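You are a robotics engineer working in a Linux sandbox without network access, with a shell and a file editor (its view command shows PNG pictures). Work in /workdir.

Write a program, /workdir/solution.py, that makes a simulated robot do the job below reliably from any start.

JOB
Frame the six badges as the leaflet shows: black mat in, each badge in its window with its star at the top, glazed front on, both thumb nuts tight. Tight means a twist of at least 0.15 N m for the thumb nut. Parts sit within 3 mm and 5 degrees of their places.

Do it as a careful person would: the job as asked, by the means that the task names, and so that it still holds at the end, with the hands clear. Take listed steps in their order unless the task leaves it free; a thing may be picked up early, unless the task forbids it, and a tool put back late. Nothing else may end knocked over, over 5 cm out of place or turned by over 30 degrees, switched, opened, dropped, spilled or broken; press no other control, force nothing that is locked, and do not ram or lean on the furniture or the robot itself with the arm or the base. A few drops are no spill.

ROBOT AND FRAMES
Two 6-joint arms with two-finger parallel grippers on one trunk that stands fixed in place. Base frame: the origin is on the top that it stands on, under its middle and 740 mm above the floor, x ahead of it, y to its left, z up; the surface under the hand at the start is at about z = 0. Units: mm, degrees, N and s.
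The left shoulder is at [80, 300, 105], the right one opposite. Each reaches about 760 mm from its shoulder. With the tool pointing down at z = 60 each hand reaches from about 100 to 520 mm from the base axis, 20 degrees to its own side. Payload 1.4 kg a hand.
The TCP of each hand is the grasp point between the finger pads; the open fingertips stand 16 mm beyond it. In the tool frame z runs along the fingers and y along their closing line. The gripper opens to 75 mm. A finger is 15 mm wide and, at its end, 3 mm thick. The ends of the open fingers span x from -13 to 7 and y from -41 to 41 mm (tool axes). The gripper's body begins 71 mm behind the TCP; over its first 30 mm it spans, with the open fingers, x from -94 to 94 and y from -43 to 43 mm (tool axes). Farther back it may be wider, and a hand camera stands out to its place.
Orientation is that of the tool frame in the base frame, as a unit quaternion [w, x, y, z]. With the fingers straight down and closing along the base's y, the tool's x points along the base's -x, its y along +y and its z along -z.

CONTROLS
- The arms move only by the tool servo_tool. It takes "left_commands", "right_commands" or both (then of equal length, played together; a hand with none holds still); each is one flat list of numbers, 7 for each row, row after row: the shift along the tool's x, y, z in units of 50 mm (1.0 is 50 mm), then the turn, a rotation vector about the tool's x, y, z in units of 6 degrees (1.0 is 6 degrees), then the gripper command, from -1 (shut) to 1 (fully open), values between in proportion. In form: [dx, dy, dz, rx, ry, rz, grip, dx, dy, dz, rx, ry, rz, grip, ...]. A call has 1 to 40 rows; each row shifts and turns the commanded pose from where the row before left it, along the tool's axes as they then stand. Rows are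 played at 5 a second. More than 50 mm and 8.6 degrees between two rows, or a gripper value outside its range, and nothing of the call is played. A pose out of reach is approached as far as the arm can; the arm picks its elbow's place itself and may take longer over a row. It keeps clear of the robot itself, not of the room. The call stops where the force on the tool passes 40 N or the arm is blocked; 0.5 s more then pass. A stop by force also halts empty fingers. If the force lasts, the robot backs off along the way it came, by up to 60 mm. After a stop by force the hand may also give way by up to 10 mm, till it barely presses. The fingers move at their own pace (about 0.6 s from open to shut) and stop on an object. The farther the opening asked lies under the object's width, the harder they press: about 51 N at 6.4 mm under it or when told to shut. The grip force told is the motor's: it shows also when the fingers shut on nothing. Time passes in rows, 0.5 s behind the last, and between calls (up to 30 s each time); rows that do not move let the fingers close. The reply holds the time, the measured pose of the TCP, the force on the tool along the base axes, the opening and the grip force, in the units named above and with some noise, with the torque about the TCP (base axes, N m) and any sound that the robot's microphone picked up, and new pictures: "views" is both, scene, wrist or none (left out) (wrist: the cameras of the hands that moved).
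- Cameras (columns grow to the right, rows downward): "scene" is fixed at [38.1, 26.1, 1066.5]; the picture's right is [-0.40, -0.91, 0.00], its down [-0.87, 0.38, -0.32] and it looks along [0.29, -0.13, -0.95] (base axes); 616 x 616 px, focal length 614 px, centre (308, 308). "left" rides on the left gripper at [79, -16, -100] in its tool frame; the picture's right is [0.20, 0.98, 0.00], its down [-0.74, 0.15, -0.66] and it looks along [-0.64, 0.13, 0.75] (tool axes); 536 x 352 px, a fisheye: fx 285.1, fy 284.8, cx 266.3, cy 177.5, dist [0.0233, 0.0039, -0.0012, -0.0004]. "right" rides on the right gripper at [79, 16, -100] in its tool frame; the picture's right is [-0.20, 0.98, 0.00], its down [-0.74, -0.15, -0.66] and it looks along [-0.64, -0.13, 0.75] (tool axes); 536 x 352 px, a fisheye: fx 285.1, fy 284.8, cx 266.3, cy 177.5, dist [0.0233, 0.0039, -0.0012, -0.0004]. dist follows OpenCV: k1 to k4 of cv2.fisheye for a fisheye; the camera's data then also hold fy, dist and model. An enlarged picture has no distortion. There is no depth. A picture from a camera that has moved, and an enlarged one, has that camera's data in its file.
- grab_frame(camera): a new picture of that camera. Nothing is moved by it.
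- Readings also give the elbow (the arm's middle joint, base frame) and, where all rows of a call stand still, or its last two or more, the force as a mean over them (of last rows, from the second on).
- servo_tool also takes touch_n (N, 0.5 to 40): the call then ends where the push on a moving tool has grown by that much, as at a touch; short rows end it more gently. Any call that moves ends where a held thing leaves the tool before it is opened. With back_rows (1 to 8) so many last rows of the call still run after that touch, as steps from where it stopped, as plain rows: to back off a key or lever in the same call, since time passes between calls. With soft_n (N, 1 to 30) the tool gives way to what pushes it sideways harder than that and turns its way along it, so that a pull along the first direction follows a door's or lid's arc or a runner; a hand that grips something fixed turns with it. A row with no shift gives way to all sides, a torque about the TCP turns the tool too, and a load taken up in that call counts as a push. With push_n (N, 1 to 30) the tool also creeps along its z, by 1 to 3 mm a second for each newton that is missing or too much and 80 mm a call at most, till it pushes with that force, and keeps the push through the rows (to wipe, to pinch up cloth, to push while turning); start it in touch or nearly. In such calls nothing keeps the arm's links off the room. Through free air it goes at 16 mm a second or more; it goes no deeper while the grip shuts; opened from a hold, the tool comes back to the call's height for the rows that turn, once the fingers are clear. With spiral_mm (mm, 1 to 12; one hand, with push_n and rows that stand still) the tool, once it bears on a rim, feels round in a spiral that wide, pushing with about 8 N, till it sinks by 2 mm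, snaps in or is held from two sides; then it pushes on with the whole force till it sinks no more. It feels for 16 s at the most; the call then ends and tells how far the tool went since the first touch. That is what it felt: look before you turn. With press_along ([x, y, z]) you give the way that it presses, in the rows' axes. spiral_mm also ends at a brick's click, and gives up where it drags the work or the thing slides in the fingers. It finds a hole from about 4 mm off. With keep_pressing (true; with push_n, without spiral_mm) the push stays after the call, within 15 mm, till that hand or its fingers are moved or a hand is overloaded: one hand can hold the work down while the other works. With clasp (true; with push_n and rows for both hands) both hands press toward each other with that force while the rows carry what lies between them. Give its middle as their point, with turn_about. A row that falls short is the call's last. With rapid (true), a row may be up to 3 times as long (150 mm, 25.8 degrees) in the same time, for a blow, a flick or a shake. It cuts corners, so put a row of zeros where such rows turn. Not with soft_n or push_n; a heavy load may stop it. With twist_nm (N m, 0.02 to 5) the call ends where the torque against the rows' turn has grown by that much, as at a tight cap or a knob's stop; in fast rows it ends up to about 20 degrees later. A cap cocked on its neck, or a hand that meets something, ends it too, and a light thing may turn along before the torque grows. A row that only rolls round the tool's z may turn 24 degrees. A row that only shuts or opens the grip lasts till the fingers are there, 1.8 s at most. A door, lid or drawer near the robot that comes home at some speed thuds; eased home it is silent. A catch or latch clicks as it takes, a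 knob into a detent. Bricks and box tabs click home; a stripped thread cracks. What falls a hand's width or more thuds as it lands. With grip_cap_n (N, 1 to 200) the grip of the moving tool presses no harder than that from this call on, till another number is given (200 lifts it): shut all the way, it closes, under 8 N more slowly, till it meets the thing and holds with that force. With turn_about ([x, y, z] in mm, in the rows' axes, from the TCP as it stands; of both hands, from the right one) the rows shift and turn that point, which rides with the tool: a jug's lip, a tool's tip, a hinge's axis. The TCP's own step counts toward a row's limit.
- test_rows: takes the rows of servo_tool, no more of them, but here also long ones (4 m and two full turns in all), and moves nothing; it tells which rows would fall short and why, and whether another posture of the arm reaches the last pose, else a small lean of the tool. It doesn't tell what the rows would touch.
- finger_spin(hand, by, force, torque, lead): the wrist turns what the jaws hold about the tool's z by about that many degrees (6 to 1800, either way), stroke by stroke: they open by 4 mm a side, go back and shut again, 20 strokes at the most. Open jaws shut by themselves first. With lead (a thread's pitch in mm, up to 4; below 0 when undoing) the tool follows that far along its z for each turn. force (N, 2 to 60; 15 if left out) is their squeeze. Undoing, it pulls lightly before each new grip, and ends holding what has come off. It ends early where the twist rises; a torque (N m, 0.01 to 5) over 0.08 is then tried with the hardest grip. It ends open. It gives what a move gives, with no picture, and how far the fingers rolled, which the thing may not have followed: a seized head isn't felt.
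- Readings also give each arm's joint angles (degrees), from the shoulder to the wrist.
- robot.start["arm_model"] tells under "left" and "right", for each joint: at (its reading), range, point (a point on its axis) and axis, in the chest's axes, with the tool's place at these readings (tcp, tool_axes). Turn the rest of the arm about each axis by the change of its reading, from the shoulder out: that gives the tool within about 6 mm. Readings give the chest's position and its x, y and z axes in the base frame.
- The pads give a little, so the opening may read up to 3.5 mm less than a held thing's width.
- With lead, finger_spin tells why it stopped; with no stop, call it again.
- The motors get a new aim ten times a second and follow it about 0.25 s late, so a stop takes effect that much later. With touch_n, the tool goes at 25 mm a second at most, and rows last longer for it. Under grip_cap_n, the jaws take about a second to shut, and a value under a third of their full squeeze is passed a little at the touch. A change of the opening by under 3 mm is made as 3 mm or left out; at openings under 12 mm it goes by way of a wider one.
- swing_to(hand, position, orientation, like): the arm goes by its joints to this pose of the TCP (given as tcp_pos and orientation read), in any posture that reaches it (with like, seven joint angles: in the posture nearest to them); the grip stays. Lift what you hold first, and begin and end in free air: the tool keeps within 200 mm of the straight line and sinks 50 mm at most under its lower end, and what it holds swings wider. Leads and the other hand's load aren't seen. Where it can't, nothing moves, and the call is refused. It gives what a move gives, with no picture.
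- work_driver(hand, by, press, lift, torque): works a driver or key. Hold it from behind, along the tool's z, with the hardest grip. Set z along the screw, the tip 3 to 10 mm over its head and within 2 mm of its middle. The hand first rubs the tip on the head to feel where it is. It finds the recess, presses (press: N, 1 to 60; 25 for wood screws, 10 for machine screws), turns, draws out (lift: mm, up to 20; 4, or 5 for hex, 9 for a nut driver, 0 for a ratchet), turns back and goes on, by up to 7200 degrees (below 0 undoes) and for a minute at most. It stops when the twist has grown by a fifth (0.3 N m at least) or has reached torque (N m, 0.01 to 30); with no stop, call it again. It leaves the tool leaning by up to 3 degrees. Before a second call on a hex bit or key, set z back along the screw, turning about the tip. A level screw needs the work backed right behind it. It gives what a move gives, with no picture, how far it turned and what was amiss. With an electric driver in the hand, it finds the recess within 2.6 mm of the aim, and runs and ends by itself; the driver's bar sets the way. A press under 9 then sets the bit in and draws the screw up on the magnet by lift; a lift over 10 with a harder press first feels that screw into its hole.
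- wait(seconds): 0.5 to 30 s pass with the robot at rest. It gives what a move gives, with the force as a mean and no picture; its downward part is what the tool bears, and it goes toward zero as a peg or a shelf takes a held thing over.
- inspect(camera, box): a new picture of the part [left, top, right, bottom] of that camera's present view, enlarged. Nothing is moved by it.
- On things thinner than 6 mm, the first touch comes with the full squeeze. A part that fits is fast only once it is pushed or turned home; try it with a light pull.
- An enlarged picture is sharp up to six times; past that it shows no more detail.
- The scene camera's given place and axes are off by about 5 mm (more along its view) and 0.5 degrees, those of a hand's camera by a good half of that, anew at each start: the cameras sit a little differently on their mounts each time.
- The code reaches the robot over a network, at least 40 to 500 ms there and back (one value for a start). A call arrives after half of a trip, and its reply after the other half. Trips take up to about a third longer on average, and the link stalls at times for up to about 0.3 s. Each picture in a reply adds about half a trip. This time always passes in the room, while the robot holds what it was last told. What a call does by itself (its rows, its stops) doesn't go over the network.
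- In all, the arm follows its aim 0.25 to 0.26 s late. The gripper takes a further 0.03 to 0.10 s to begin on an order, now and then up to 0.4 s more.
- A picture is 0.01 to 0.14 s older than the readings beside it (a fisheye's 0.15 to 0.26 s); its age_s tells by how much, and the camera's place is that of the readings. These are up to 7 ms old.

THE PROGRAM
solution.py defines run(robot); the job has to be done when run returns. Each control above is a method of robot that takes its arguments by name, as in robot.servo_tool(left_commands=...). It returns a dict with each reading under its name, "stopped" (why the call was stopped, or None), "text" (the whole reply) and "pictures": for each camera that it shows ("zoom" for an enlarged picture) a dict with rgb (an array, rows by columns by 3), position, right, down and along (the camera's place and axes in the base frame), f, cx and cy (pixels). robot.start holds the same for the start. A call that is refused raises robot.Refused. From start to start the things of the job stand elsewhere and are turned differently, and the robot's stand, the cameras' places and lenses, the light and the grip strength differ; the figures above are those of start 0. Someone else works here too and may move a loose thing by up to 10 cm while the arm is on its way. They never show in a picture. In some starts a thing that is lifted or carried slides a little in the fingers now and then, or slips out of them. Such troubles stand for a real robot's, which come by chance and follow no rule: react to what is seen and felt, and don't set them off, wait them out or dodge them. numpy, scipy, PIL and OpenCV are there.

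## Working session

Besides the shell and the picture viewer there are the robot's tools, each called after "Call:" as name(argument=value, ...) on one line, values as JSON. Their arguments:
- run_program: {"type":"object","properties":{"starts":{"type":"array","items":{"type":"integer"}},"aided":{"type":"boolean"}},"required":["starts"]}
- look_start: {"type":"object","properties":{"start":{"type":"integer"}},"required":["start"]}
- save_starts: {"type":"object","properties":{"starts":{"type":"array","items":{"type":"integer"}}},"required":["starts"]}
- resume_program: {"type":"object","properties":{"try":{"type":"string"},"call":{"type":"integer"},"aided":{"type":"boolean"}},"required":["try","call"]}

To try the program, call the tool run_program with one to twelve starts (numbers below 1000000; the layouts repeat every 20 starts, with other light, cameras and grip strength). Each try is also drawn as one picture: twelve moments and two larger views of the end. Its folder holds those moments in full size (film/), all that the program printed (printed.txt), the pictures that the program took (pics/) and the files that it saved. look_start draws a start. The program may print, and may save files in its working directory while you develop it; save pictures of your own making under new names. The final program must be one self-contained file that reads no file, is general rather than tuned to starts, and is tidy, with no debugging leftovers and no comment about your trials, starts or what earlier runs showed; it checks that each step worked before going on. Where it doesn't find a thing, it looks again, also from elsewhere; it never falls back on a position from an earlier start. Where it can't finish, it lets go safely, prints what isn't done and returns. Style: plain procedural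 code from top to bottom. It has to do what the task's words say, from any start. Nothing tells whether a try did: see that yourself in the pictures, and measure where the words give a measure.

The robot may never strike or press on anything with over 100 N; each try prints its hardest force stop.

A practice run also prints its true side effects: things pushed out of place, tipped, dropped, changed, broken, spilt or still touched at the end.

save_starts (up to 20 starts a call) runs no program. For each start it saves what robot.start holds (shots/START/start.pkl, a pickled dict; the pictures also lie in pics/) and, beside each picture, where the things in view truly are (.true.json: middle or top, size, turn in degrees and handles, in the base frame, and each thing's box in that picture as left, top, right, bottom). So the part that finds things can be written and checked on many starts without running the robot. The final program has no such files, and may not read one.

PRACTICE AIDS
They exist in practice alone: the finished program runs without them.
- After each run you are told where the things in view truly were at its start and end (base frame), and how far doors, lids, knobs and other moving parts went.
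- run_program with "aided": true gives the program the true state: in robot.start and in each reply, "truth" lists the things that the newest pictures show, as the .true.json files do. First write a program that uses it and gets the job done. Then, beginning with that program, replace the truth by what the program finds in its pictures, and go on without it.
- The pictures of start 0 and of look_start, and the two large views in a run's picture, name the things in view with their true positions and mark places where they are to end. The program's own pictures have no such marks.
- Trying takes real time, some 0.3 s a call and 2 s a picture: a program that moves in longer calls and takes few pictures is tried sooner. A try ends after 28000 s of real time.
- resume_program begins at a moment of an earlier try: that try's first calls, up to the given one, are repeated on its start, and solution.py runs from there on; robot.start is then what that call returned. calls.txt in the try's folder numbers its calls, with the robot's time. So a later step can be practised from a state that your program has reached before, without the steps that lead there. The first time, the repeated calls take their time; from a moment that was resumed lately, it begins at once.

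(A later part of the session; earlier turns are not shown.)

```bash
cd /workdir && ls && wc -l src/*.py dev/*.py
```

```text
__pycache__
dev
pics
runs
shots
solution.py
src
start0
tmp
   204 src/a_base.py
   148 src/b_motion.py
   347 src/c_vision.py
   237 src/d_find.py
   306 src/e_handle.py
   221 src/f_steps.py
    62 src/g_run.py
    66 dev/c1.py
    22 dev/c2.py
    30 dev/c3.py
    18 dev/e2.py
    18 dev/e3.py
    18 dev/e4.py
    23 dev/e5.py
    18 dev/e6.py
     5 dev/ed.py
    26 dev/f1.py
     9 dev/g1.py
    51 dev/g2.py
    55 dev/geo.py
    73 dev/hooks.py
    13 dev/k1.py
    16 dev/k2.py
    51 dev/kin.py
    62 dev/lib0.py
    14 dev/mont.py
    76 dev/off.py
    10 dev/show.py
    15 dev/t1.py
    10 dev/t10.py
    15 dev/t11.py
    26 dev/t12.py
    15 dev/t13.py
    13 dev/t14.py
     8 dev/t15.py
    21 dev/t16.py
    14 dev/t17.py
    36 dev/t18.py
    23 dev/t19.py
    18 dev/t2.py
    17 dev/t20.py
    13 dev/t3.py
    14 dev/t4.py
    24 dev/t5.py
    15 dev/t6.py
    16 dev/t7.py
    23 dev/t8.py
    13 dev/t9.py
    16 dev/x1.py
    24 dev/x2.py
     6 dev/x3.py
    20 dev/x4.py
    29 dev/x5.py
    38 dev/x6.py
  2681 total
```

```bash
cd /workdir && cat src/a_base.py src/b_motion.py
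```

```text
"""Frames six badges in the shadow box: mat, badges, glazed front, two thumb nuts.

Units are mm and degrees. A pose is a 4 x 4 matrix in the base frame. A thing's own
frame lies in the middle of its top face, with z up and x toward the top of the picture.
"""
import cv2
import numpy as np
from scipy.optimize import least_squares

# The leaflet: the badges in the order of its steps, each with its window's place in the mat.
WINDOWS = {"green": (31, -61), "yellow": (31, 0), "red": (31, 61),
           "orange": (-31, -61), "purple": (-31, 0), "blue": (-31, 61)}
HUES = {"red": 358, "orange": 24, "yellow": 45, "green": 141, "blue": 220, "purple": 273}

# The kit.
FRAME_OUTER, FRAME_INNER, MAT_HALF = (85, 115), (65, 95), (64, 94)
BOX_TOP, BOX_DEPTH, BOARD_TOP, CHAMFER = 27.0, 13.0, 9.0, 1.5
STUD_Y, STUD_HEIGHT, STUD_RADIUS, PITCH = 105.0, 23.0, 3.0, 1.0
STUDS = {"left nut": (0, STUD_Y), "right nut": (0, -STUD_Y)}
WINDOW_RADIUS, BADGE_RADIUS = 23.0, 22.0
NUT_RADIUS, NUT_GRIP, COLLAR_RADIUS, BORE_RADIUS = 11.72, 9.4, 7.0, 3.2
RING_RADII, STAR_OFFSET, STAR_RADII = (17.4, 18.4), 7.2, (7.4, 2.8)
THICKNESS = {"box": 18.0, "front": 15.0, "mat": 3.0, "badge": 8.0, "nut": 14.0}
SIZES = {"box": 115, "front": 115, "mat": 94, "badge": 22, "nut": 12}  # from the middle to the end

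# The robot.
SIDE, OTHER = {"left": 1, "right": -1}, {"left": "right", "right": "left"}
JOINTS = [0, 1, 3, 4, 5, 6]
FRICTION = np.array([0.5, 0.15, 1.2, 1.2, 1.1, 1.0])  # about how far each joint trails its aim
FRICTION_PER_MM = np.array([0, 0.0043, 0, 0, 0, 0])  # the shoulder's grows with the reach
SAG = np.array([0, 0, 0.35, 0, 0, 0])
FINGERTIP, TRUNK_RADIUS = 16.0, 80.0
# For each kind of thing: the opening with which to come down, its width in the grip, and the squeeze.
GRIPS = {"mat": (36, 18, 25), "badge": (57, 44, 25), "front": (40, 20, 50), "nut": (40, 24, 25)}
HOVER = {"mat": 18, "badge": 17, "front": 30, "nut": 28}  # how far above its place a thing is lined up
CLEAR_HEIGHT = 65.0  # above the studs and their nuts, the highest things on the board
STROKE_ROLL = 112.0  # a stroke on a nut goes from this roll of the tool to its opposite
NUDGES = [(0, 0), (0, 0), (0, 1.2), (0, -1.2), (1.2, 0), (-1.2, 0), (0, 0)]  # aims in turn at a stud
ASKEW = 15.0  # a badge or nut that leans more than this is first set upright
TWIST = 0.3  # N m; twice what the nuts need

robot = None
arms = {}
things = {}  # name -> the pose in which it was last seen
seats = {}  # badge -> its measured pose in the box's frame
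failures = []  # (name, the tool's yaw) of each vain try to pick a thing up


# ---------------------------------------------------------------- poses

def pose(position=(0, 0, 0), turn=(0, 0, 0)):
    result = np.eye(4)
    result[:3, :3] = cv2.Rodrigues(np.radians(np.array(turn, float)))[0]
    result[:3, 3] = position
    return result


def inverse(frame):
    return np.linalg.inv(frame)


def carry(frame, points):
    return np.asarray(points, float) @ frame[:3, :3].T + frame[:3, 3]


def difference(to, start):
    """The shift and the turn, along the base axes, that lead from start to to."""
    turn = cv2.Rodrigues(to[:3, :3] @ start[:3, :3].T)[0].ravel()
    return np.r_[to[:3, 3] - start[:3, 3], np.degrees(turn)]


def moved(frame, shift=(0, 0, 0), turn=(0, 0, 0)):
    """The frame shifted along the base axes and turned about its own origin."""
    result = pose(turn=turn) @ frame
    result[:3, 3] = frame[:3, 3] + shift
    return result


def raised(frame, height):
    return moved(frame, (0, 0, height))


def yaw_of(frame):
    return np.degrees(np.arctan2(frame[1, 0], frame[0, 0]))


def tilt_of(frame):
    return np.degrees(np.arccos(np.clip(frame[2, 2], -1, 1)))


def spun_like(frame, other):
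    """The frame, turned about its own z to agree best with other."""
    turn = (inverse(frame) @ other)[:2, :2]
    return frame @ pose(turn=(0, 0, np.degrees(np.arctan2(turn[1, 0] - turn[0, 1], turn.trace()))))


def levelled(frame):
    return pose(frame[:3, 3], (0, 0, yaw_of(frame)))


def wrapped(angle, period=360):
    return (angle + period / 2) % period - period / 2


def heading(angle):
    return np.array([np.cos(np.radians(angle)), np.sin(np.radians(angle)), 0.0])


def hand_pose(tips, yaw, tilt=0.0):
    """The tool pointing down with its fingertips at tips. Its camera looks toward yaw,
    and the fingers point forward by tilt."""
    return pose(tips, (0, 0, yaw)) @ pose(turn=(0, 180 - tilt, 0)) @ pose((0, 0, -FINGERTIP))


def kind_of(name):
    return "badge" if name in WINDOWS else name.split()[-1]


# ---------------------------------------------------------------- the arms' geometry

def set_up_arm(hand):
    start = robot.start
    model, chest = start["arm_model"][hand], np.array(start["chest position"])
    axes = np.array(model["axis"])[JOINTS]
    u, _, vt = np.linalg.svd(np.array(model["tool_axes"]).T)
    rest = pose(np.array(model["tcp"]) + chest)
    rest[:3, :3] = u @ vt
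    at = np.array(model["at"])[JOINTS]
    mount = inverse(rest) @ camera_pose(start["pictures"][hand])
    arms[hand] = {
        "at": at, "range": np.array(model["range"])[JOINTS], "rest": rest,
        "points": np.array(model["point"])[JOINTS] + chest,
        "axes": axes / np.linalg.norm(axes, axis=1)[:, None],
        "stated mount": mount, "mount": mount, "offsets": np.zeros(6), "base": np.eye(4),
        "joints": at, "slack": np.zeros(6), "friction": FRICTION, "grip": 1.0, "gap": start[hand + "_finger_gap"],
        "held": None, "in hand": None, "taken from": None, "parked": False,
        "spread": [30, 30, 15, 4, 4, 6]}


def chain(hand, joints):
    """The tool's pose as the robot reads it at these joint angles, and its Jacobian."""
    arm, frame, axes, points = arms[hand], np.eye(4), [], []
    for axis, point, angle in zip(arm["axes"], arm["points"], joints - arm["at"]):
        axes.append(frame[:3, :3] @ axis)
        points.append(carry(frame, point))
        link = pose(turn=axis * angle)
        link[:3, 3] = point - link[:3, :3] @ point
        frame = frame @ link
    frame = frame @ arm["rest"]
    shifts = np.radians(np.cross(axes, frame[:3, 3] - np.array(points)))
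    return frame, np.hstack([shifts, axes]).T


def unchain(hand, frame, joints):
    """The joint angles at which the robot reads this pose, or None."""
    for _ in range(30):
        now, jacobian = chain(hand, joints)
        error = difference(frame, now)
        if np.abs(error).max() < 2e-3:
            return joints
        step = np.linalg.solve(jacobian.T @ jacobian + 1e-4 * np.eye(6), jacobian.T @ error)
        joints = joints + step * min(1.0, 25 / np.abs(step).max())
    return None


def tool(hand, joints=None):
    """Where the tool truly is, after calibration."""
    arm = arms[hand]
    return arm["base"] @ chain(hand, (arm["joints"] if joints is None else joints) + arm["offsets"])[0]


def bearing(hand, point):
    """The direction and the distance of a point from the arm's upright axis."""
    x, y = point[:2] - carry(arms[hand]["base"], arms[hand]["points"][0])[:2]
    return np.degrees(np.arctan2(y, x)), np.hypot(x, y)


def solve(hand, frame, margin=2.0):
    """The joint readings that truly bring the tool to this pose, or None if it is out of reach."""
    arm = arms[hand]
    frame = inverse(arm["base"]) @ frame
    azimuth = np.degrees(np.arctan2(*(carry(frame, (0, 0, -150)) - arm["points"][0])[1::-1]))
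    ahead, aside, up = frame[:3, 2] @ pose(turn=(0, 0, azimuth))[:3, :3]
    pitch, swing = np.degrees([np.arctan2(ahead, -up), np.arcsin(aside)])
    guess = np.array([azimuth * arm["axes"][0, 2], 25, 90, 65 - pitch, 90 + swing * arm["axes"][4, 0], 0])
    guess[5] = -yaw_of(inverse(chain(hand, guess)[0]) @ frame) * arm["axes"][5, 2]
    joints = unchain(hand, frame, guess)
    if joints is None:
        return None
    joints = joints - arm["offsets"]
    low, high = arm["range"].T
    return joints if np.all((joints > low + margin) & (joints < high - margin)) and joints[2] > 25 else None


def solve_leaning(hand, frame, margin=2.0):
    """As solve, but the fingers may point outward as far as the reach demands."""
    outward = heading(bearing(hand, frame[:3, 3])[0] - 90)
    for lean in range(0, 41, 1):
        joints = solve(hand, moved(frame, turn=outward * lean), margin)
        if joints is not None:
            return joints
    raise RuntimeError(f"the {hand} hand cannot reach {frame[:3, 3].round()}")


# ---------------------------------------------------------------- moving

def take_readings(reply):
    for hand, arm in arms.items():
        w, *vector = reply[hand + "_orientation"]
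        size = max(np.linalg.norm(vector), 1e-9)
        frame = pose(reply[hand + "_tcp_pos"], np.array(vector) / size * np.degrees(2 * np.arctan2(size, w)))
        read = np.array(reply[hand + "_joint angles"])[JOINTS]
        joints = unchain(hand, frame, read)
        arm["joints"] = read if joints is None else joints
        arm["gap"] = reply[hand + "_finger_gap"]
    return reply


def send(hand, rows, **options):
    for first in range(0, len(rows), 40):
        commands = [float(value) for row in rows[first:first + 40] for value in (*row, arms[hand]["grip"])]
        reply = take_readings(robot.servo_tool(**{hand + "_commands": commands}, **options))
        if reply["stopped"]:
            arms[hand]["slack"] = SAG / FRICTION
            break
    return reply


def aim_for(hand, joints):
    """The commanded pose under which the joints, trailing by their friction, stand at these angles."""
    arm = arms[hand]
    reach = bearing(hand, carry(tool(hand, joints), (0, 0, -100)))[1]
    return chain(hand, joints - SAG + arm["slack"] * (arm["friction"] + FRICTION_PER_MM * reach))[0]


def follow(hand, path, **options):
    """Leads the joints through path."""
    arm, rows = arms[hand], []
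    joints = arm["joints"]
    aim = aim_for(hand, joints)
    for goal in path:
        arm["slack"] = np.where(np.abs(goal - joints) > 0.01, np.sign(goal - joints), arm["slack"])
        step = difference(aim_for(hand, goal), aim)
        count = int(max(np.linalg.norm(step[:3]) / 48, np.linalg.norm(step[3:]) / 8.3)) + 1
        for _ in range(count):
            rows.append(np.r_[step[:3] @ aim[:3, :3] / 50, step[3:] @ aim[:3, :3] / 6] / count)
            aim = moved(aim, step[:3] / count, step[3:] / count)
        joints = goal
    arm["parked"] = False
    return send(hand, rows, **options)


def line(hand, start, end, stride):
    """Joint angles along the straight way between two poses, stride mm apart."""
    step = difference(end, start)
    count = int(max(np.linalg.norm(step[:3]) / stride, np.linalg.norm(step[3:5]) / 5)) + 1
    path = [solve_leaning(hand, moved(start, step[:3] * share, step[3:] * share))
            for share in np.linspace(0, 1, count + 1)[1:]]
    return path


def underhang(hand, frame):
    """How far the fingertips, or what they hold, reach below the TCP in this pose."""
    arm = arms[hand]
    points = [(-7, 0, FINGERTIP), (7, 0, FINGERTIP)]
    if arm["held"]:
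        points = np.vstack([points, carry(arm["in hand"], np.vstack(solids(arm["held"])))])
    return frame[2, 3] - carry(frame, points)[:, 2].min()


def travel(hand, goal):
    """Goes to goal up, across and down, with the other hand out of the way."""
    if not arms[OTHER[hand]]["parked"]:
        park(OTHER[hand])
    go_over(hand, goal)


def go_over(hand, goal):
    start = tool(hand)
    ends = [raised(frame, max(0, CLEAR_HEIGHT + underhang(hand, frame) - frame[2, 3])) for frame in (start, goal)]
    step = difference(goal, start)
    if np.linalg.norm(step[:2]) < 15 and np.linalg.norm(step[3:]) < 10:
        path = line(hand, start, goal, 8)
    else:
        path = line(hand, start, ends[0], 12)
        first, last = path[-1], solve_leaning(hand, ends[1])
        count = int(max(np.linalg.norm(step[:2]) / 28, np.abs(last - first).max() / 7)) + 1
        for share in np.linspace(0, 1, count + 1)[1:]:
            between = tool(hand, first + share * (last - first))
            between[:3, 3] = ends[0][:3, 3] + share * (ends[1][:3, 3] - ends[0][:3, 3])
            path.append(solve_leaning(hand, between))
        path += line(hand, ends[1], goal, 12)
    expect_free(follow(hand, path + path[-1:]))


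def expect_free(reply):
    if reply["stopped"]:
        raise RuntimeError(f"a move was stopped: {reply['stopped']}")


def park(hand):
    go_over(hand, hand_pose((270, SIDE[hand] * 390, 100), SIDE[hand] * 15))
    arms[hand]["parked"] = True


def feel_friction(hand):
    """Rocks all joints to and fro. What they lose of each swing is twice the friction not yet allowed for."""
    arm, losses = arms[hand], []
    middle = arm["joints"]
    for side in (1, -1, 1, -1, 1, -1, 1):
        goal = middle + side * np.array([1, 1, -1, 1.5, 1.5, 1.5])
        expect_free(follow(hand, np.linspace(arm["joints"], goal, 9)[1:]))
        losses.append(np.sign(goal - middle) * (goal - arm["joints"]))
    arm["friction"] = arm["friction"] + np.clip(np.mean(losses[1:], 0) / 2, -0.5, 0.5)


def settle(hand, goal, within, tries, lever=0):
    """Brings the tool exactly to goal. Every joint backs off and comes in slowly from the side
    from which it will go on down, so that friction and backlash are the same each time."""
    arm = arms[hand]
    joints = solve_leaning(hand, goal, 3.0)
    down = np.linalg.solve(chain(hand, joints + arm["offsets"])[1], [0, 0, -1, 0, 0, 0])
    back = np.where(np.abs(down) > 0.02, np.sign(down), 1) * [0.8, 0.6, 0.7, 0.7, 0.8, 1.0]
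    blocked = 0
    for attempt in range(tries):
        end = joints if attempt < 2 else (joints + arm["joints"]) / 2
        path = line(hand, tool(hand), tool(hand, end - back), 8)
        expect_free(follow(hand, path + [end - back * share for share in (1, 0.9, 0.7, 0.5, 0.3, 0.15, 0.05, 0)]))
        error = difference(tool(hand, joints), tool(hand))
        blocked = blocked + 1 if attempt > 0 and error[2] < -3.5 else 0
        if blocked > 1:
            raise RuntimeError(f"something is in the way of the {hand} hand")
        if np.hypot(np.linalg.norm(error[:2]), lever * np.radians(error[5])) < within and abs(error[2]) < within + 1.2:
            break
    return error


def sink(hand, height, stride=2.0, **options):
    """Moves straight down (or up) until the TCP is at this height."""
    start = tool(hand)
    path = line(hand, start, raised(start, height - start[2, 3]), stride)
    for joints in path:
        joints[[0, 4, 5]] = arms[hand]["joints"][[0, 4, 5]]
    return follow(hand, path, **options)


def set_gap(hand, gap, force=None):
    arms[hand]["grip"] = float(np.clip(gap / 37.5 - 1, -1, 1))
    options = {"grip_cap_n": force} if force else {}
    return send(hand, [np.zeros(6)] * 2, **options)
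```

```bash
cd /workdir && cat src/c_vision.py
```

```text
# ---------------------------------------------------------------- pictures

def camera_pose(picture):
    u, _, vt = np.linalg.svd(np.array([picture["right"], picture["down"], picture["along"]]).T)
    frame = pose(picture["position"])
    frame[:3, :3] = u @ vt
    return frame


def project(picture, points):
    """Pixel places and depths of points in an enlarged picture."""
    local = carry(inverse(picture["pose"]), points)
    depth = np.maximum(local[..., 2], 1.0)
    return local[..., :2] / depth[..., None] * picture["f"] + (picture["cx"], picture["cy"]), depth


def sample(image, places):
    places = np.clip(places, -1e4, 1e4).astype(np.float32)
    return cv2.remap(image, places[..., 0], places[..., 1], cv2.INTER_LINEAR)


def zoom_box(camera, points):
    """The part of the camera's plain view that holds these points."""
    data = robot.start["pictures"][camera]
    frame = camera_pose(data) if camera == "scene" else tool(camera) @ arms[camera]["mount"]
    local = carry(inverse(frame), points)
    aside = np.hypot(local[:, 0], local[:, 1]) + 1e-9
    angle = np.arctan2(aside, local[:, 2])
    spread = angle * (1 + data["dist"][0] * angle ** 2) if "dist" in data else np.tan(np.minimum(angle, 1.4))
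    places = local[:, :2] * (data["f"] * spread / aside)[:, None] + (data["cx"], data["cy"])
    size = np.array(data["rgb"].shape[1::-1])
    border = np.array([0 if camera == "scene" else 45, 0])
    low = np.clip(places.min(0), border, size - border - 40)
    high = np.clip(places.max(0), low + 40, size - border)
    return [int(value) for value in (*low, *high)]


def look(camera, points):
    """An enlarged picture of these points, with its true pose and the pixels that the hand leaves free."""
    picture = dict(robot.inspect(camera=camera, box=zoom_box(camera, points))["pictures"]["zoom"])
    picture["pose"] = camera_pose(picture)
    picture["free"] = np.pad(np.ones(np.array(picture["rgb"].shape[:2]) - 8, np.float32), 4)
    picture["colour"] = cv2.GaussianBlur(picture["rgb"].astype(np.float32), (0, 0), 0.7)
    if camera != "scene":
        arm = arms[camera]
        picture["pose"] = tool(camera) @ arm["mount"]
        cover(picture, tool(camera), gripper_solids(arm["gap"]))
    return picture


def cover(picture, frame, pieces):
    """Marks what these convex pieces hide."""
    free = picture["free"].copy()
    for corners in pieces:
        places, _ = project(picture, carry(frame, corners))
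        cv2.fillConvexPoly(free, cv2.convexHull(np.clip(places, -2e4, 2e4).astype(np.int32)), 0)
    picture["free"] = free


def block(x, y, z):
    return np.array([(a, b, c) for a in x for b in y for c in z], float)


def gripper_solids(gap):
    pieces = [block((-40, 10), (-52, 52), (-100, -68))]
    for side in (-1, 1):
        tip = block((-8, 8), side * (gap / 2 + np.array([-1, 4.5])), (17,))
        middle = block((-36, 9), side * (gap / 2 + np.array([-1, 12])), (-22,))
        root = block((-36, 10), side * (gap / 2 + np.array([-1, 24])), (-50, -72))
        pieces += [np.vstack([tip, middle]), np.vstack([middle, root])]
    return pieces


# ---------------------------------------------------------------- what the things look like

def arc(radius, z=0.0, centre=(0, 0), count=40):
    """Points of a circle, with their tangents."""
    angle = (np.arange(count) + 0.5) * 2 * np.pi / count
    cos, sin = np.cos(angle), np.sin(angle)
    return np.c_[centre[0] + radius * cos, centre[1] + radius * sin, np.full(count, z), -sin, cos, 0 * cos]


def stretch(start, end, count):
    """Points of a straight edge, with their tangents."""
    start, along = np.array(start, float), np.subtract(end, start)
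    shares = (np.arange(count) + 1.0) / (count + 1)
    return np.c_[start + np.outer(shares, along), np.tile(along / np.linalg.norm(along), (count, 1))]


def reverse(edge):
    return edge * [1, 1, 1, -1, -1, -1]


def rectangle(half, z=0.0, count=30):
    corners = [(x * half[0], y * half[1], z) for x, y in ((-1, -1), (1, -1), (1, 1), (-1, 1), (-1, -1))]
    return np.vstack([stretch(start, end, count) for start, end in zip(corners, corners[1:])])


def star_corners():
    angle = np.arange(10) * np.pi / 5
    radius = np.tile(STAR_RADII, 5)
    return np.c_[STAR_OFFSET + radius * np.cos(angle), radius * np.sin(angle), np.zeros(10)]


def solids(name):
    """Convex pieces that enclose a thing."""
    kind = kind_of(name)
    heights = (0, -THICKNESS[kind])
    if kind == "mat":
        return [block((-65, 65), (-95, 95), heights)]
    if kind in ("box", "front"):
        return [block(x, y, heights) for side in (-1, 1) for x, y in (
            ((side * 64, side * 86), (-116, 116)), ((-86, 86), (side * 94, side * 116)))]
    radius = BADGE_RADIUS if kind == "badge" else NUT_RADIUS
    return [np.vstack([arc(radius + 0.5, z, count=16)[:, :3] for z in heights])]


def outward(edge):
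    return np.c_[edge[:, 4], -edge[:, 3], edge[:, 5]]


def facing(edge, eye):
    """How far the upright face under each point of an edge is turned toward the eye, from -1 to 1."""
    sight = eye - edge[:, :3]
    return (sight * outward(edge)).sum(1) / np.linalg.norm(sight, axis=1)


def silhouette(radius, top, bottom, eye):
    """The outer edge of an upright cylinder."""
    rim, foot, side = arc(radius, top), arc(radius, bottom), facing(arc(radius, top), eye)
    flank = radius * heading(np.degrees(np.arctan2(eye[1], eye[0])) + 90)
    count = int((top - bottom) * 0.6 * side.max())
    return np.vstack([rim[side < 0] if eye[2] > top else reverse(rim[side > 0]),
                      foot[side > 0.1] if eye[2] > bottom else reverse(foot[side < 0]),
                      stretch(flank + (0, 0, bottom), flank + (0, 0, top), max(count, 0)),
                      stretch((0, 0, top) - flank, (0, 0, bottom) - flank, max(count, 0))])


def beside(edge, radius, top, bottom, eye):
    """The points of an edge that show neither before nor behind an upright cylinder."""
    sight = eye - edge[:, :3]
    ends = np.sort((np.array([top, bottom]) - edge[:, 2:3]) / (sight[:, 2:] + 1e-9))
    share = np.clip(-(edge[:, :2] * sight[:, :2]).sum(1) / (sight[:, :2] ** 2).sum(1), *ends.T)
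    return edge[np.linalg.norm(edge[:, :2] + share[:, None] * sight[:, :2], axis=1) > radius + 0.3]


def nut_outline(eye):
    head, collar = (NUT_RADIUS, -0.5, -NUT_GRIP), (COLLAR_RADIUS, -NUT_GRIP, -THICKNESS["nut"])
    edges = [beside(silhouette(*head, eye), *collar, eye), beside(silhouette(*collar, eye), *head, eye)]
    rim, slope = arc(NUT_RADIUS, -0.5), eye[2] / np.linalg.norm(eye)
    bore = arc(BORE_RADIUS, 0 if slope > 0 else -THICKNESS["nut"], count=30)
    if abs(slope) > 0.3:
        edges.append((bore if slope > 0 else reverse(bore))[facing(bore, eye) < 0.1])
    if slope > 0.6:
        edges.append(reverse(rim[facing(rim, eye) > 0.2]))
    return np.vstack(edges)


def outline(shape, eye):
    """The edges that show from eye, in the thing's frame, each with the marked side on its left.
    A badge has three shapes: its "ring", the whole print of a "badge", and the plain disc of its colour."""
    if shape in ("box", "front"):
        edge = np.vstack([rectangle(FRAME_OUTER), reverse(rectangle(FRAME_INNER))])
        edge = edge[np.abs(facing(edge, eye) - 0.07) > 0.08]
        chamfer_shows = ((eye - edge[:, :3]) * (outward(edge) + (0, 0, 1))).sum(1) > 0
        edge[:, :3] -= CHAMFER * np.where(chamfer_shows[:, None], (0, 0, 1), outward(edge))
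        return edge
    if shape == "mat":
        windows = [reverse(arc(WINDOW_RADIUS, -0.6, middle)) for middle in WINDOWS.values()]
        edge = np.vstack([rectangle(MAT_HALF, -0.6), *windows])
        return edge[facing(edge, eye) < 0]
    if shape == "window":
        edge = reverse(arc(WINDOW_RADIUS, -0.6, count=120))
        return edge[facing(edge, eye) < 0]
    if shape == "nut":
        return nut_outline(eye)
    if shape in HUES:
        return silhouette(BADGE_RADIUS, -2, -THICKNESS["badge"], eye)
    if shape == "stud":
        tip, flank = arc(STUD_RADIUS, -1.5), STUD_RADIUS * heading(np.degrees(np.arctan2(eye[1], eye[0])) + 90)
        return np.vstack([tip[facing(tip, eye) < 0], stretch(flank - (0, 0, 5), flank - (0, 0, 1.5), 8),
                          stretch(-flank - (0, 0, 1.5), -flank - (0, 0, 5), 8)])
    if shape == "display":
        edge = outline("badge", eye)
        return np.vstack([np.c_[carry(seat, edge[:, :3]), edge[:, 3:] @ seat[:3, :3].T] for seat in seats.values()])
    ring = [arc(RING_RADII[1], count=60), reverse(arc(RING_RADII[0], count=60))]
    star = star_corners()
    points = [stretch(start, end, 3) for start, end in zip(star, np.roll(star, -1, 0))]
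    return np.vstack(ring + (points if shape == "badge" else []))


def marking(colour, shape):
    """A grey picture in which the marked side of a shape's edges is the brighter one."""
    red, green, blue = np.moveaxis(colour, 2, 0)
    if shape in ("box", "front"):
        return np.log(blue + 20) * 2 + 8 * (blue - green) / (red + green + blue + 30)
    if shape in ("mat", "window"):
        return -np.log(red + green + 20)
    if shape in ("nut", "stud"):
        return np.log((red + 8) / (blue + 8)) * 2
    if shape in HUES:
        tint = np.cos(np.radians(HUES[shape] - np.array([0, 120, 240], np.float32)))
        return np.log(colour + 12) @ tint
    return np.minimum(np.minimum(red, green), blue) / 100


# ---------------------------------------------------------------- measuring a pose from edges

def find_edges(picture, grey, points, tangents, reach):
    """Searches across each expected edge. Gives the places found, the search directions and the contrasts."""
    places, depth = project(picture, points)
    along = project(picture, points + 0.1 * tangents)[0] - places
    along /= np.linalg.norm(along, axis=1)[:, None] + 1e-9
    across = np.c_[-along[:, 1], along[:, 0]]
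    span = np.clip(reach * picture["f"] / depth, 2, 70)[:, None]
    steps = np.arange(-np.ceil(span.max()) - 3, np.ceil(span.max()) + 3.1, 0.5)
    lanes = [places[:, None] + steps[:, None] * across[:, None] + side * along[:, None] for side in (-1.5, 0, 1.5)]
    colour = sum(sample(picture["colour"], lane) for lane in lanes) / 3
    level = sum(sample(grey, lane) for lane in lanes) / 3
    free = sample(picture["free"], lanes[1]) > 0.99
    contrast = (level[:, :-8] - level[:, 8:]) * (free[:, :-8] & free[:, 8:])
    steep = np.maximum(np.linalg.norm(colour[:, 2:-6] - colour[:, 6:-2], axis=2), 30 * (level[:, 2:-6] - level[:, 6:-2]))
    steps = steps[4:-4]
    score = steep * np.clip(contrast / 0.2, 0, 1) * (1 - 0.5 * (steps / span) ** 2) * (np.abs(steps) <= span)
    row, best = np.arange(len(points)), np.clip(score.argmax(1), 1, len(steps) - 2)
    before, peak, after = (steep[row, best + k] for k in (-1, 0, 1))
    offset = steps[best] + 0.25 * np.clip((before - after) / np.minimum(before - 2 * peak + after, -1e-6), -2, 2)
    shows = free[:, len(steps) // 2 + 4] & (depth > 20)
    return places + offset[:, None] * across, across, shows, np.where(score[row, best] > 4, contrast[row, best], 0)


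def fit(pictures, shape, guess, spread, reach):
    """Refines a guessed pose, good to about spread, on the edges within reach mm of it.
    Gives the pose and the share of the expected edges that it agrees with."""
    greys = [marking(picture["colour"], shape) for picture in pictures]
    frame, doubt = guess, np.diag(1 / np.array(spread, float) ** 2)
    for stage in [reach * 0.6 ** k for k in range(12) if reach * 0.6 ** k > 0.5] + [0.5, 0.4]:
        found = []
        for picture, grey in zip(pictures, greys):
            edge = outline(shape, carry(inverse(frame), picture["pose"][:3, 3]))
            places, across, shows, contrast = find_edges(
                picture, grey, carry(frame, edge[:, :3]), edge[:, 3:] @ frame[:3, :3].T, stage)
            found.append((picture, edge[shows, :3], places[shows], across[shows], contrast[shows] > 0.1))
        for _ in range(4):
            normal, pull, agreed = doubt.copy(), doubt @ difference(guess, frame), []
            for picture, points, places, across, sharp in found:
                points = carry(frame, points)
                now, depth = project(picture, points)
                miss = ((places - now) * across).sum(1)
                lean = ((now - (picture["cx"], picture["cy"])) * across).sum(1)
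                slope = np.c_[across * picture["f"], -lean] / depth[:, None] @ picture["pose"][:3, :3].T
                rows = np.c_[slope, np.radians(np.cross(points - frame[:3, 3], slope))]
                tolerance = np.maximum(0.5, 0.3 * stage * picture["f"] / depth)
                weight = sharp / (tolerance ** 2 + miss ** 2) / 4
                normal += rows.T @ (rows * weight[:, None])
                pull += rows.T @ (weight * miss)
                agreed.append(sharp & (np.abs(miss) < 2 * tolerance))
            step = np.linalg.solve(normal, pull)
            frame = moved(frame, step[:3], step[3:])
    agreed = np.concatenate(agreed)
    return frame, agreed.sum() / max(len(agreed), 0.3 * len(edge))


def measure(pictures, shape, guess, spread, reach):
    """As fit, but searches farther afield if few edges agree."""
    best = fit(pictures, shape, guess, spread, reach)
    if best[1] < 0.85:
        wide = fit(pictures, shape, guess, 2 * np.array(spread), 2.2 * reach)
        best = wide if wide[1] > best[1] + 0.05 else best
    return best


# ---------------------------------------------------------------- spotting things in a view from above

def from_above(picture, image, centre, half, step):
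    """The image as it would show from straight above on the level plane through centre."""
    axis = np.arange(-half, half + 0.01, step)
    grid = np.stack(np.meshgrid(axis, axis, [0], indexing="ij"), -1)[:, :, 0] + centre
    places, depth = project(picture, grid)
    blur = np.clip(0.35 * step * picture["f"] / depth[len(axis) // 2, len(axis) // 2], 0.3, 3)
    free = sample(picture["free"], places) * (depth > 20)
    return sample(cv2.GaussianBlur(image, (0, 0), blur), places), free, grid


def stencil(kind, step, yaw):
    """Where a thing turned by yaw shows its mark, and where it does not."""
    size = 160 if kind in ("box", "front", "mat") else 23 if kind in ("badge", "nut") else 32
    axis = np.arange(-(size // step), size // step + 1) * step
    x, y = np.meshgrid(axis, axis, indexing="ij")
    radius = np.hypot(x, y)
    cos, sin, _ = heading(yaw)
    x, y = np.abs(x * cos + y * sin), np.abs(y * cos - x * sin)
    if kind == "badge":
        return np.abs(radius - np.mean(RING_RADII)) < 0.8, np.abs(radius - 22) < 1
    if kind == "nut":
        return radius < 11, np.abs(radius - 19) < 4
    if kind in HUES:
        return radius < 20, np.abs(radius - 28) < 3
    if kind == "mat":
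        inside = np.minimum(MAT_HALF[0] - x, MAT_HALF[1] - y)
        window = np.hypot(x - 31, np.minimum(y, np.abs(y - 61)))
        return (inside > 0) & (window > WINDOW_RADIUS), (window < WINDOW_RADIUS - 3) | (np.abs(inside + 8) < 6)
    rail = np.abs(np.minimum(FRAME_OUTER[0] - x, FRAME_OUTER[1] - y) - 10)
    return rail < 10, (rail > 12) & (rail < 26)


def mark_from_above(picture, kind, centre, half, step):
    colour, free, grid = from_above(picture, picture["colour"], centre, half, step)
    red, green, blue = np.moveaxis(colour, 2, 0)
    if kind == "badge":
        white = cv2.morphologyEx(colour.min(2), cv2.MORPH_TOPHAT, np.ones((5, 5)))
        mark = np.clip(cv2.dilate(white, np.ones((3, 3))) / 50, 0, 1)
    elif kind == "nut" or kind in HUES:
        tint = marking(colour, kind)
        ground = cv2.medianBlur(np.uint8(np.clip(tint * 60, 90 if kind == "nut" else 30, 255)), 81) / 60
        mark = np.clip((tint - ground - 0.15) / 0.3, 0, 1)
    elif kind == "mat":
        mark = np.clip((120 - colour.max(2)) / 50, 0, 1) * np.clip((45 - np.abs(red - blue)) / 20, 0, 1)
    else:
        mark = np.clip(np.maximum(20 * (np.minimum(red, blue) - green) / (red + green + blue + 30),
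                                  (blue - 225) / 20), 0, 1)
    return mark.astype(np.float32), free.astype(np.float32), grid


def candidates(picture, kind, centre, half, count):
    """The likeliest poses of things of this kind, at the height of centre and within half of it."""
    step, margin, yaws = (0.7, 25, [0]) if kind in ("badge", "nut") else (1.5, 40, [0])
    if kind in ("box", "front", "mat"):
        step, margin, yaws = 3.0, 130, range(-90, 90, 4)
    mark, free, grid = mark_from_above(picture, kind, centre, half + margin, step)
    scores = []
    for yaw in yaws:
        marked, plain = ((part / part.sum()).astype(np.float32) for part in stencil(kind, step, yaw))
        scores.append(cv2.filter2D((1.5 * mark - 0.5) * free, -1, marked, borderType=cv2.BORDER_CONSTANT)
                      - cv2.filter2D(mark * free, -1, plain, borderType=cv2.BORDER_CONSTANT))
    score, turn = np.max(scores, 0), np.argmax(scores, 0)
    score[np.abs(grid - centre).max(2) > half] = 0
    result = []
    for _ in range(count):
        best = np.unravel_index(score.argmax(), score.shape)
        if score[best] < 0.1:
            break
        result.append(pose(grid[best], (0, 0, yaws[turn[best]])))
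        score[np.linalg.norm(grid - grid[best], axis=2) < margin] = 0
    return result
```

```bash
cd /workdir && cat src/d_find.py
```

```text
# ---------------------------------------------------------------- recognising things

def face(picture, frame, points):
    """The colours at points of a thing's top face, and whether they show."""
    places = project(picture, carry(frame, points))[0][None]
    return sample(picture["colour"], places)[0], sample(picture["free"], places)[0] > 0.99


def disc_points(radius, step):
    axis = np.arange(-radius, radius + 0.01, step)
    points = block(axis, axis, [0])
    return points[np.hypot(points[:, 0], points[:, 1]) < radius]


def read_badge(picture, frame):
    """The badge's colour, the turn of its star, and how well star and lettering match the face."""
    points = disc_points(16.5, 0.5)
    colours, shows = face(picture, frame, points)
    if shows.mean() < 0.5:
        return None, 0, 0
    colours, (x, y, _) = colours[shows], points[shows].T
    white, turns = colours.min(1), np.arange(0, 360, 3)[:, None]
    up, aside = (np.cos(np.radians(turn)) * x + np.sin(np.radians(turn)) * y for turn in (turns, turns + 90))
    from_point = np.abs(wrapped(np.degrees(np.arctan2(aside, up - STAR_OFFSET)), 72))
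    star = np.hypot(up - STAR_OFFSET, aside) * np.interp(from_point, (0, 36), 1 / np.array(STAR_RADII)) < 1
    rows = np.vstack([white, star + 0.55 * ((np.abs(up + 5) < 4) & (np.abs(aside) < 12))])
    glare = np.linalg.qr(np.c_[x * 0 + 1, x, y, x * x, x * y, y * y])[0]
    rows = rows - rows @ glare @ glare.T
    scores = rows[1:] @ rows[0] / np.linalg.norm(rows[1:], axis=1) / np.hypot(np.linalg.norm(rows[0]), 200)
    ground = np.median(colours[white <= np.percentile(white, 30)], axis=0)
    hue, saturation, _ = cv2.cvtColor(ground[None, None] / 255, cv2.COLOR_RGB2HSV)[0, 0]
    name = min(HUES, key=lambda colour: abs(wrapped(hue - HUES[colour])))
    return name if saturation > 0.25 else None, turns[scores.argmax(), 0], scores.max()


def has_right_inside(picture, kind, frame):
    """Tells the two frames apart: the box shows its pale floor or the black mat, the front shows dim glass."""
    web = np.vstack([block([0], range(-80, 81, 8), [-10]), block(range(-56, 57, 8), (-30.5, 30.5), [-10])])
    inside, shows = face(picture, frame, web)
    rail, rail_shows = face(picture, frame, rectangle((75, 105))[:, :3])
    if shows.sum() < 8 or rail_shows.sum() < 10:
        return False
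    low, middle = np.percentile(inside[shows, 1], (30, 50)) / np.median(rail[rail_shows, 1])
    return low > 0.32 if kind == "front" else low < 0.32 or middle > 0.83


def recognise_badge(picture, guess, spread):
    frame, share = fit([picture], "ring", guess, spread, 3)
    name, turn, match = read_badge(picture, frame) if share > 0.6 else (None, 0, 0)
    if not name or match < 0.4:
        return None, None
    return name, fit([picture], "badge", frame @ pose(turn=(0, 0, turn)), spread, 0.8)[0]


def recognise_disc(picture, name, guess, spread):
    """A badge that leans or lies on its face is first found by its colour."""
    spread = (*spread[:3], 12, 12, 1)
    frame, share = measure([picture], name, guess, spread, 5)
    colour, _, match = read_badge(picture, frame)
    if share < 0.7 or colour != name:
        return None, None
    found = recognise_badge(picture, frame, spread)
    if found[0] or match > 0.25:
        return found
    return name, fit([picture], name, frame @ pose((0, 0, -10), (180, 0, 0)), spread, 3)[0]


def recognise_nut(picture, guess, spread):
    """A nut may also lean on its collar, lie on its side or stand on its head."""
    frame, share = fit([picture], "nut", guess, spread, 5)
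    if 0.2 < share < 0.88:
        turns = [tilt * heading(angle) for tilt in (44, 90) for angle in range(0, 360, 30)] + [(180, 0, 0)]
        middle = frame @ pose((0, 0, -5)) if share > 0.4 else guess
        other, its_share = max((fit([picture], "nut", middle @ pose(turn=turn) @ pose((0, 0, 5)),
                                    (*spread[:3], 3, 3, 15), 4) for turn in turns), key=lambda result: result[1])
        if its_share > max(0.78, share + 0.08):
            return "nut", other
    return ("nut", frame) if share > 0.6 else (None, None)


def recognise(picture, kind, guess, spread):
    """Measures a candidate. Gives its name and pose, or two Nones if it is not of that kind."""
    if kind == "badge":
        return recognise_badge(picture, guess, spread)
    if kind == "nut":
        return recognise_nut(picture, guess, spread)
    if kind in HUES:
        return recognise_disc(picture, kind, guess, spread)
    frame, share = measure([picture], kind, guess, spread, 12)
    if kind == "mat" and 0.4 < share < 0.85:
        shifted = [fit([picture], kind, frame @ pose((0, y, 0)), spread, 5) for y in (-61, 61)]
        frame, share = max([(frame, share), *shifted], key=lambda result: result[1])
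    if share < (0.7 if kind == "mat" else 0.6) or (kind in ("box", "front") and not has_right_inside(picture, kind, frame)):
        return None, None
    return kind, frame @ pose(turn=(0, 0, wrapped(yaw_of(frame), 180) - yaw_of(frame)))


def spot(picture, name, centre, half, spread):
    """Looks for a thing within half of centre and notes it, with any other badge that shows."""
    kind, seen = kind_of(name), False
    heights = {"badge": (centre[2], 23, 11), "nut": (centre[2], 30, 12)}.get(kind, (centre[2], centre[2] - 12))
    for mounted in STUDS.keys() & things.keys() if kind == "nut" else ():
        cover(picture, things[mounted], [2.2 * piece for piece in solids(mounted)])
    for shape in dict.fromkeys((kind, name)):
        for height in heights:
            for guess in candidates(picture, shape, np.r_[centre[:2], height], half, 6 if shape in ("badge", "nut") else 2):
                if seen and shape != "badge":
                    break
                found, frame = recognise(picture, shape, guess, spread)
                if found:
                    things[found], seen = frame, seen or found == name
            if seen:
                return True
    return False


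def around(centre, radius):
    return arc(radius, centre[2], centre[:2], 12)[:, :3]


def nearest_hand(point):
    return min(arms, key=lambda hand: bearing(hand, point)[1])


def view_pose(hand, centre, roll=0.0, height=100.0):
    """A pose from which the hand's camera looks down on centre, clear of the leaflet behind the box."""
    azimuth, distance = bearing(hand, centre)
    tips = np.r_[centre[:2], height] - heading(azimuth) * (distance - np.clip(distance, 190, 490))
    if "box" in things:
        tips[0] = min(tips[0], things["box"][0, 3] + 125)
    return hand_pose(tips, azimuth + roll)


def look_for(hand, name, centre, half, roll=0.0):
    if arms[hand]["gap"] < 70:
        set_gap(hand, 75)
    travel(hand, view_pose(hand, centre, roll))
    size = half + (25 if kind_of(name) in ("badge", "nut") else 110)
    return spot(look(hand, around(centre, size)), name, centre, half, arms[hand]["spread"])


def look_again(name):
    """Looks with a hand's camera around the place where the thing was last seen, and forgets that place if in vain."""
    centre = things.pop(name)[:3, 3]
    return look_for(nearest_hand(centre), name, centre, 110)


def search(name):
    """Finds a thing: where it was last seen, then with the scene camera, then hand over the whole table."""
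    height = {"box": BOX_TOP, "front": 34}.get(name, 22)
    if name in things and look_again(name):
        return
    middle = things["box"][:2, 3] if "box" in things else (330, 0)
    likely = {"box": 0, "front": 260, "nut": 260}.get(name, -260)
    for y in sorted((-260, 0, 260), key=lambda y: abs(y - likely)):
        for hand in arms:
            if not arms[hand]["parked"]:
                park(hand)
        centre = np.array([middle[0], middle[1] + y, height], float)
        if spot(look("scene", around(centre, 260)), name, centre, 230, [40, 40, 10, 1, 1, 6]) and look_again(name):
            return
    grid = [(x, y) for y in range(-390, 391, 130) for x in (-30, 100, -160)]
    for roll in (0, 60):
        for x, y in sorted(grid, key=lambda place: abs(place[1] - likely)):
            centre = np.array([max(170, middle[0] + x), middle[1] + y, height], float)
            hand = nearest_hand(centre)
            if look_for(hand, name, centre, 110, roll * SIDE[hand]):
                return
    raise RuntimeError(f"the {name} is nowhere to be seen")


# ---------------------------------------------------------------- calibration on the box

def fingertip_sightings(hand):
    """Each fingertip's apex in the tool frame, with the ray along which the camera sees it."""
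    arm, frame = arms[hand], tool(hand)
    apexes = [np.array([6.7, side * (arm["gap"] / 2 + 1.55), 15]) for side in (-1, 1)]
    picture = look(hand, carry(frame, block((-3, 17), (-50, 50), [15])))
    brightness, result = picture["colour"].max(2), []
    for apex in apexes:
        up = np.cross((0, 1, 0), apex - arm["mount"][:3, 3])
        aside, along = np.meshgrid(np.arange(-9, 9, 0.1), np.arange(-14, 10, 0.1))
        points = apex + aside[..., None] * (0, 1, 0) + along[..., None] * up / np.linalg.norm(up)
        patch = sample(brightness, project(picture, carry(frame, points))[0])
        finger, ground = np.percentile(patch[:40], 10), np.median(patch)
        _, labels, boxes, _ = cv2.connectedComponentsWithStats(np.uint8(patch < 0.6 * finger + 0.4 * ground))
        dark = labels == 1 + boxes[1:, 4].argmax()
        top = np.flatnonzero(dark.sum(1) >= 5).max()
        if ground > 1.5 * finger and 30 < top < len(patch) - 5 and dark[top - 14:top - 4].sum() < 400:
            seen = points[top, int(round(np.nonzero(dark[top - 14:top - 4])[1].mean()))]
            ray = carry(inverse(arm["mount"]), seen)
            result.append((apex, ray / np.linalg.norm(ray)))
    return result


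def adjust(hand, views, tips):
    """Fits the joints' zero points, the arm's footing and the camera's mount. Gives each view's misfit."""
    arm = arms[hand]
    usual = np.array([3] * 6 + [30, 30, 10, 0.5, 0.5] + [3, 3, 3, 0.3, 0.3, 0.3])

    def misfits(values):
        arm["offsets"], arm["base"] = values[:6], pose(values[6:9], (*values[9:11], 0))
        arm["mount"] = moved(arm["stated mount"], values[11:14], values[14:17])
        result = [difference(tool(hand, joints) @ arm["mount"] @ seen, things["box"]) / [1, 1, 0.7, 0.2, 0.2, 0.2]
                  for joints, seen in views]
        result += [np.cross(carry(inverse(arm["mount"]), apex), ray) / 0.15 for apex, ray in tips]
        return np.concatenate(result + [values / usual])

    best = least_squares(misfits, np.zeros(len(usual)), loss="soft_l1", f_scale=2)
    return np.abs(misfits(best.x)[:6 * len(views)]).reshape(-1, 6).max(1)


def calibrate(hand):
    """The joints read some degrees wrong, so the hand first measures itself against the box and its own fingers."""
    arm, views, tips = arms[hand], [], []
    for back, roll, height in ((0, 0, 110), (-10, 75, 85), (-20, -75, 110), (70, 20, 135), (-45, 0, 70),
                               (20, 40, 120), (20, -40, 90), (0, -20, 130)):
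        box = things["box"]
        centre = box[:3, 3]
        travel(hand, view_pose(hand, centre - heading(bearing(hand, centre)[0]) * back, roll, height))
        if len(tips) < 4:
            tips += fingertip_sightings(hand)
        picture = look(hand, carry(box, rectangle((100, 130))[:, :3]))
        if spot(picture, "box", centre, 30 if views else 90, [30, 30, 15, 4, 4, 6]):
            views.append((arm["joints"], inverse(picture["pose"]) @ things["box"]))
            things["box"] = box
            misfits = adjust(hand, views, tips)
            if len(views) >= 4 and misfits.max() > 5:
                del views[misfits.argmax()]
                adjust(hand, views, tips)
        if len(views) >= 5 and len(tips) >= 2:
            break
    if len(views) < 4 or len(tips) < 2:
        raise RuntimeError(f"the {hand} hand could not be calibrated")
    arm["spread"] = [20, 20, 6, 1.5, 1.5, 6]
```

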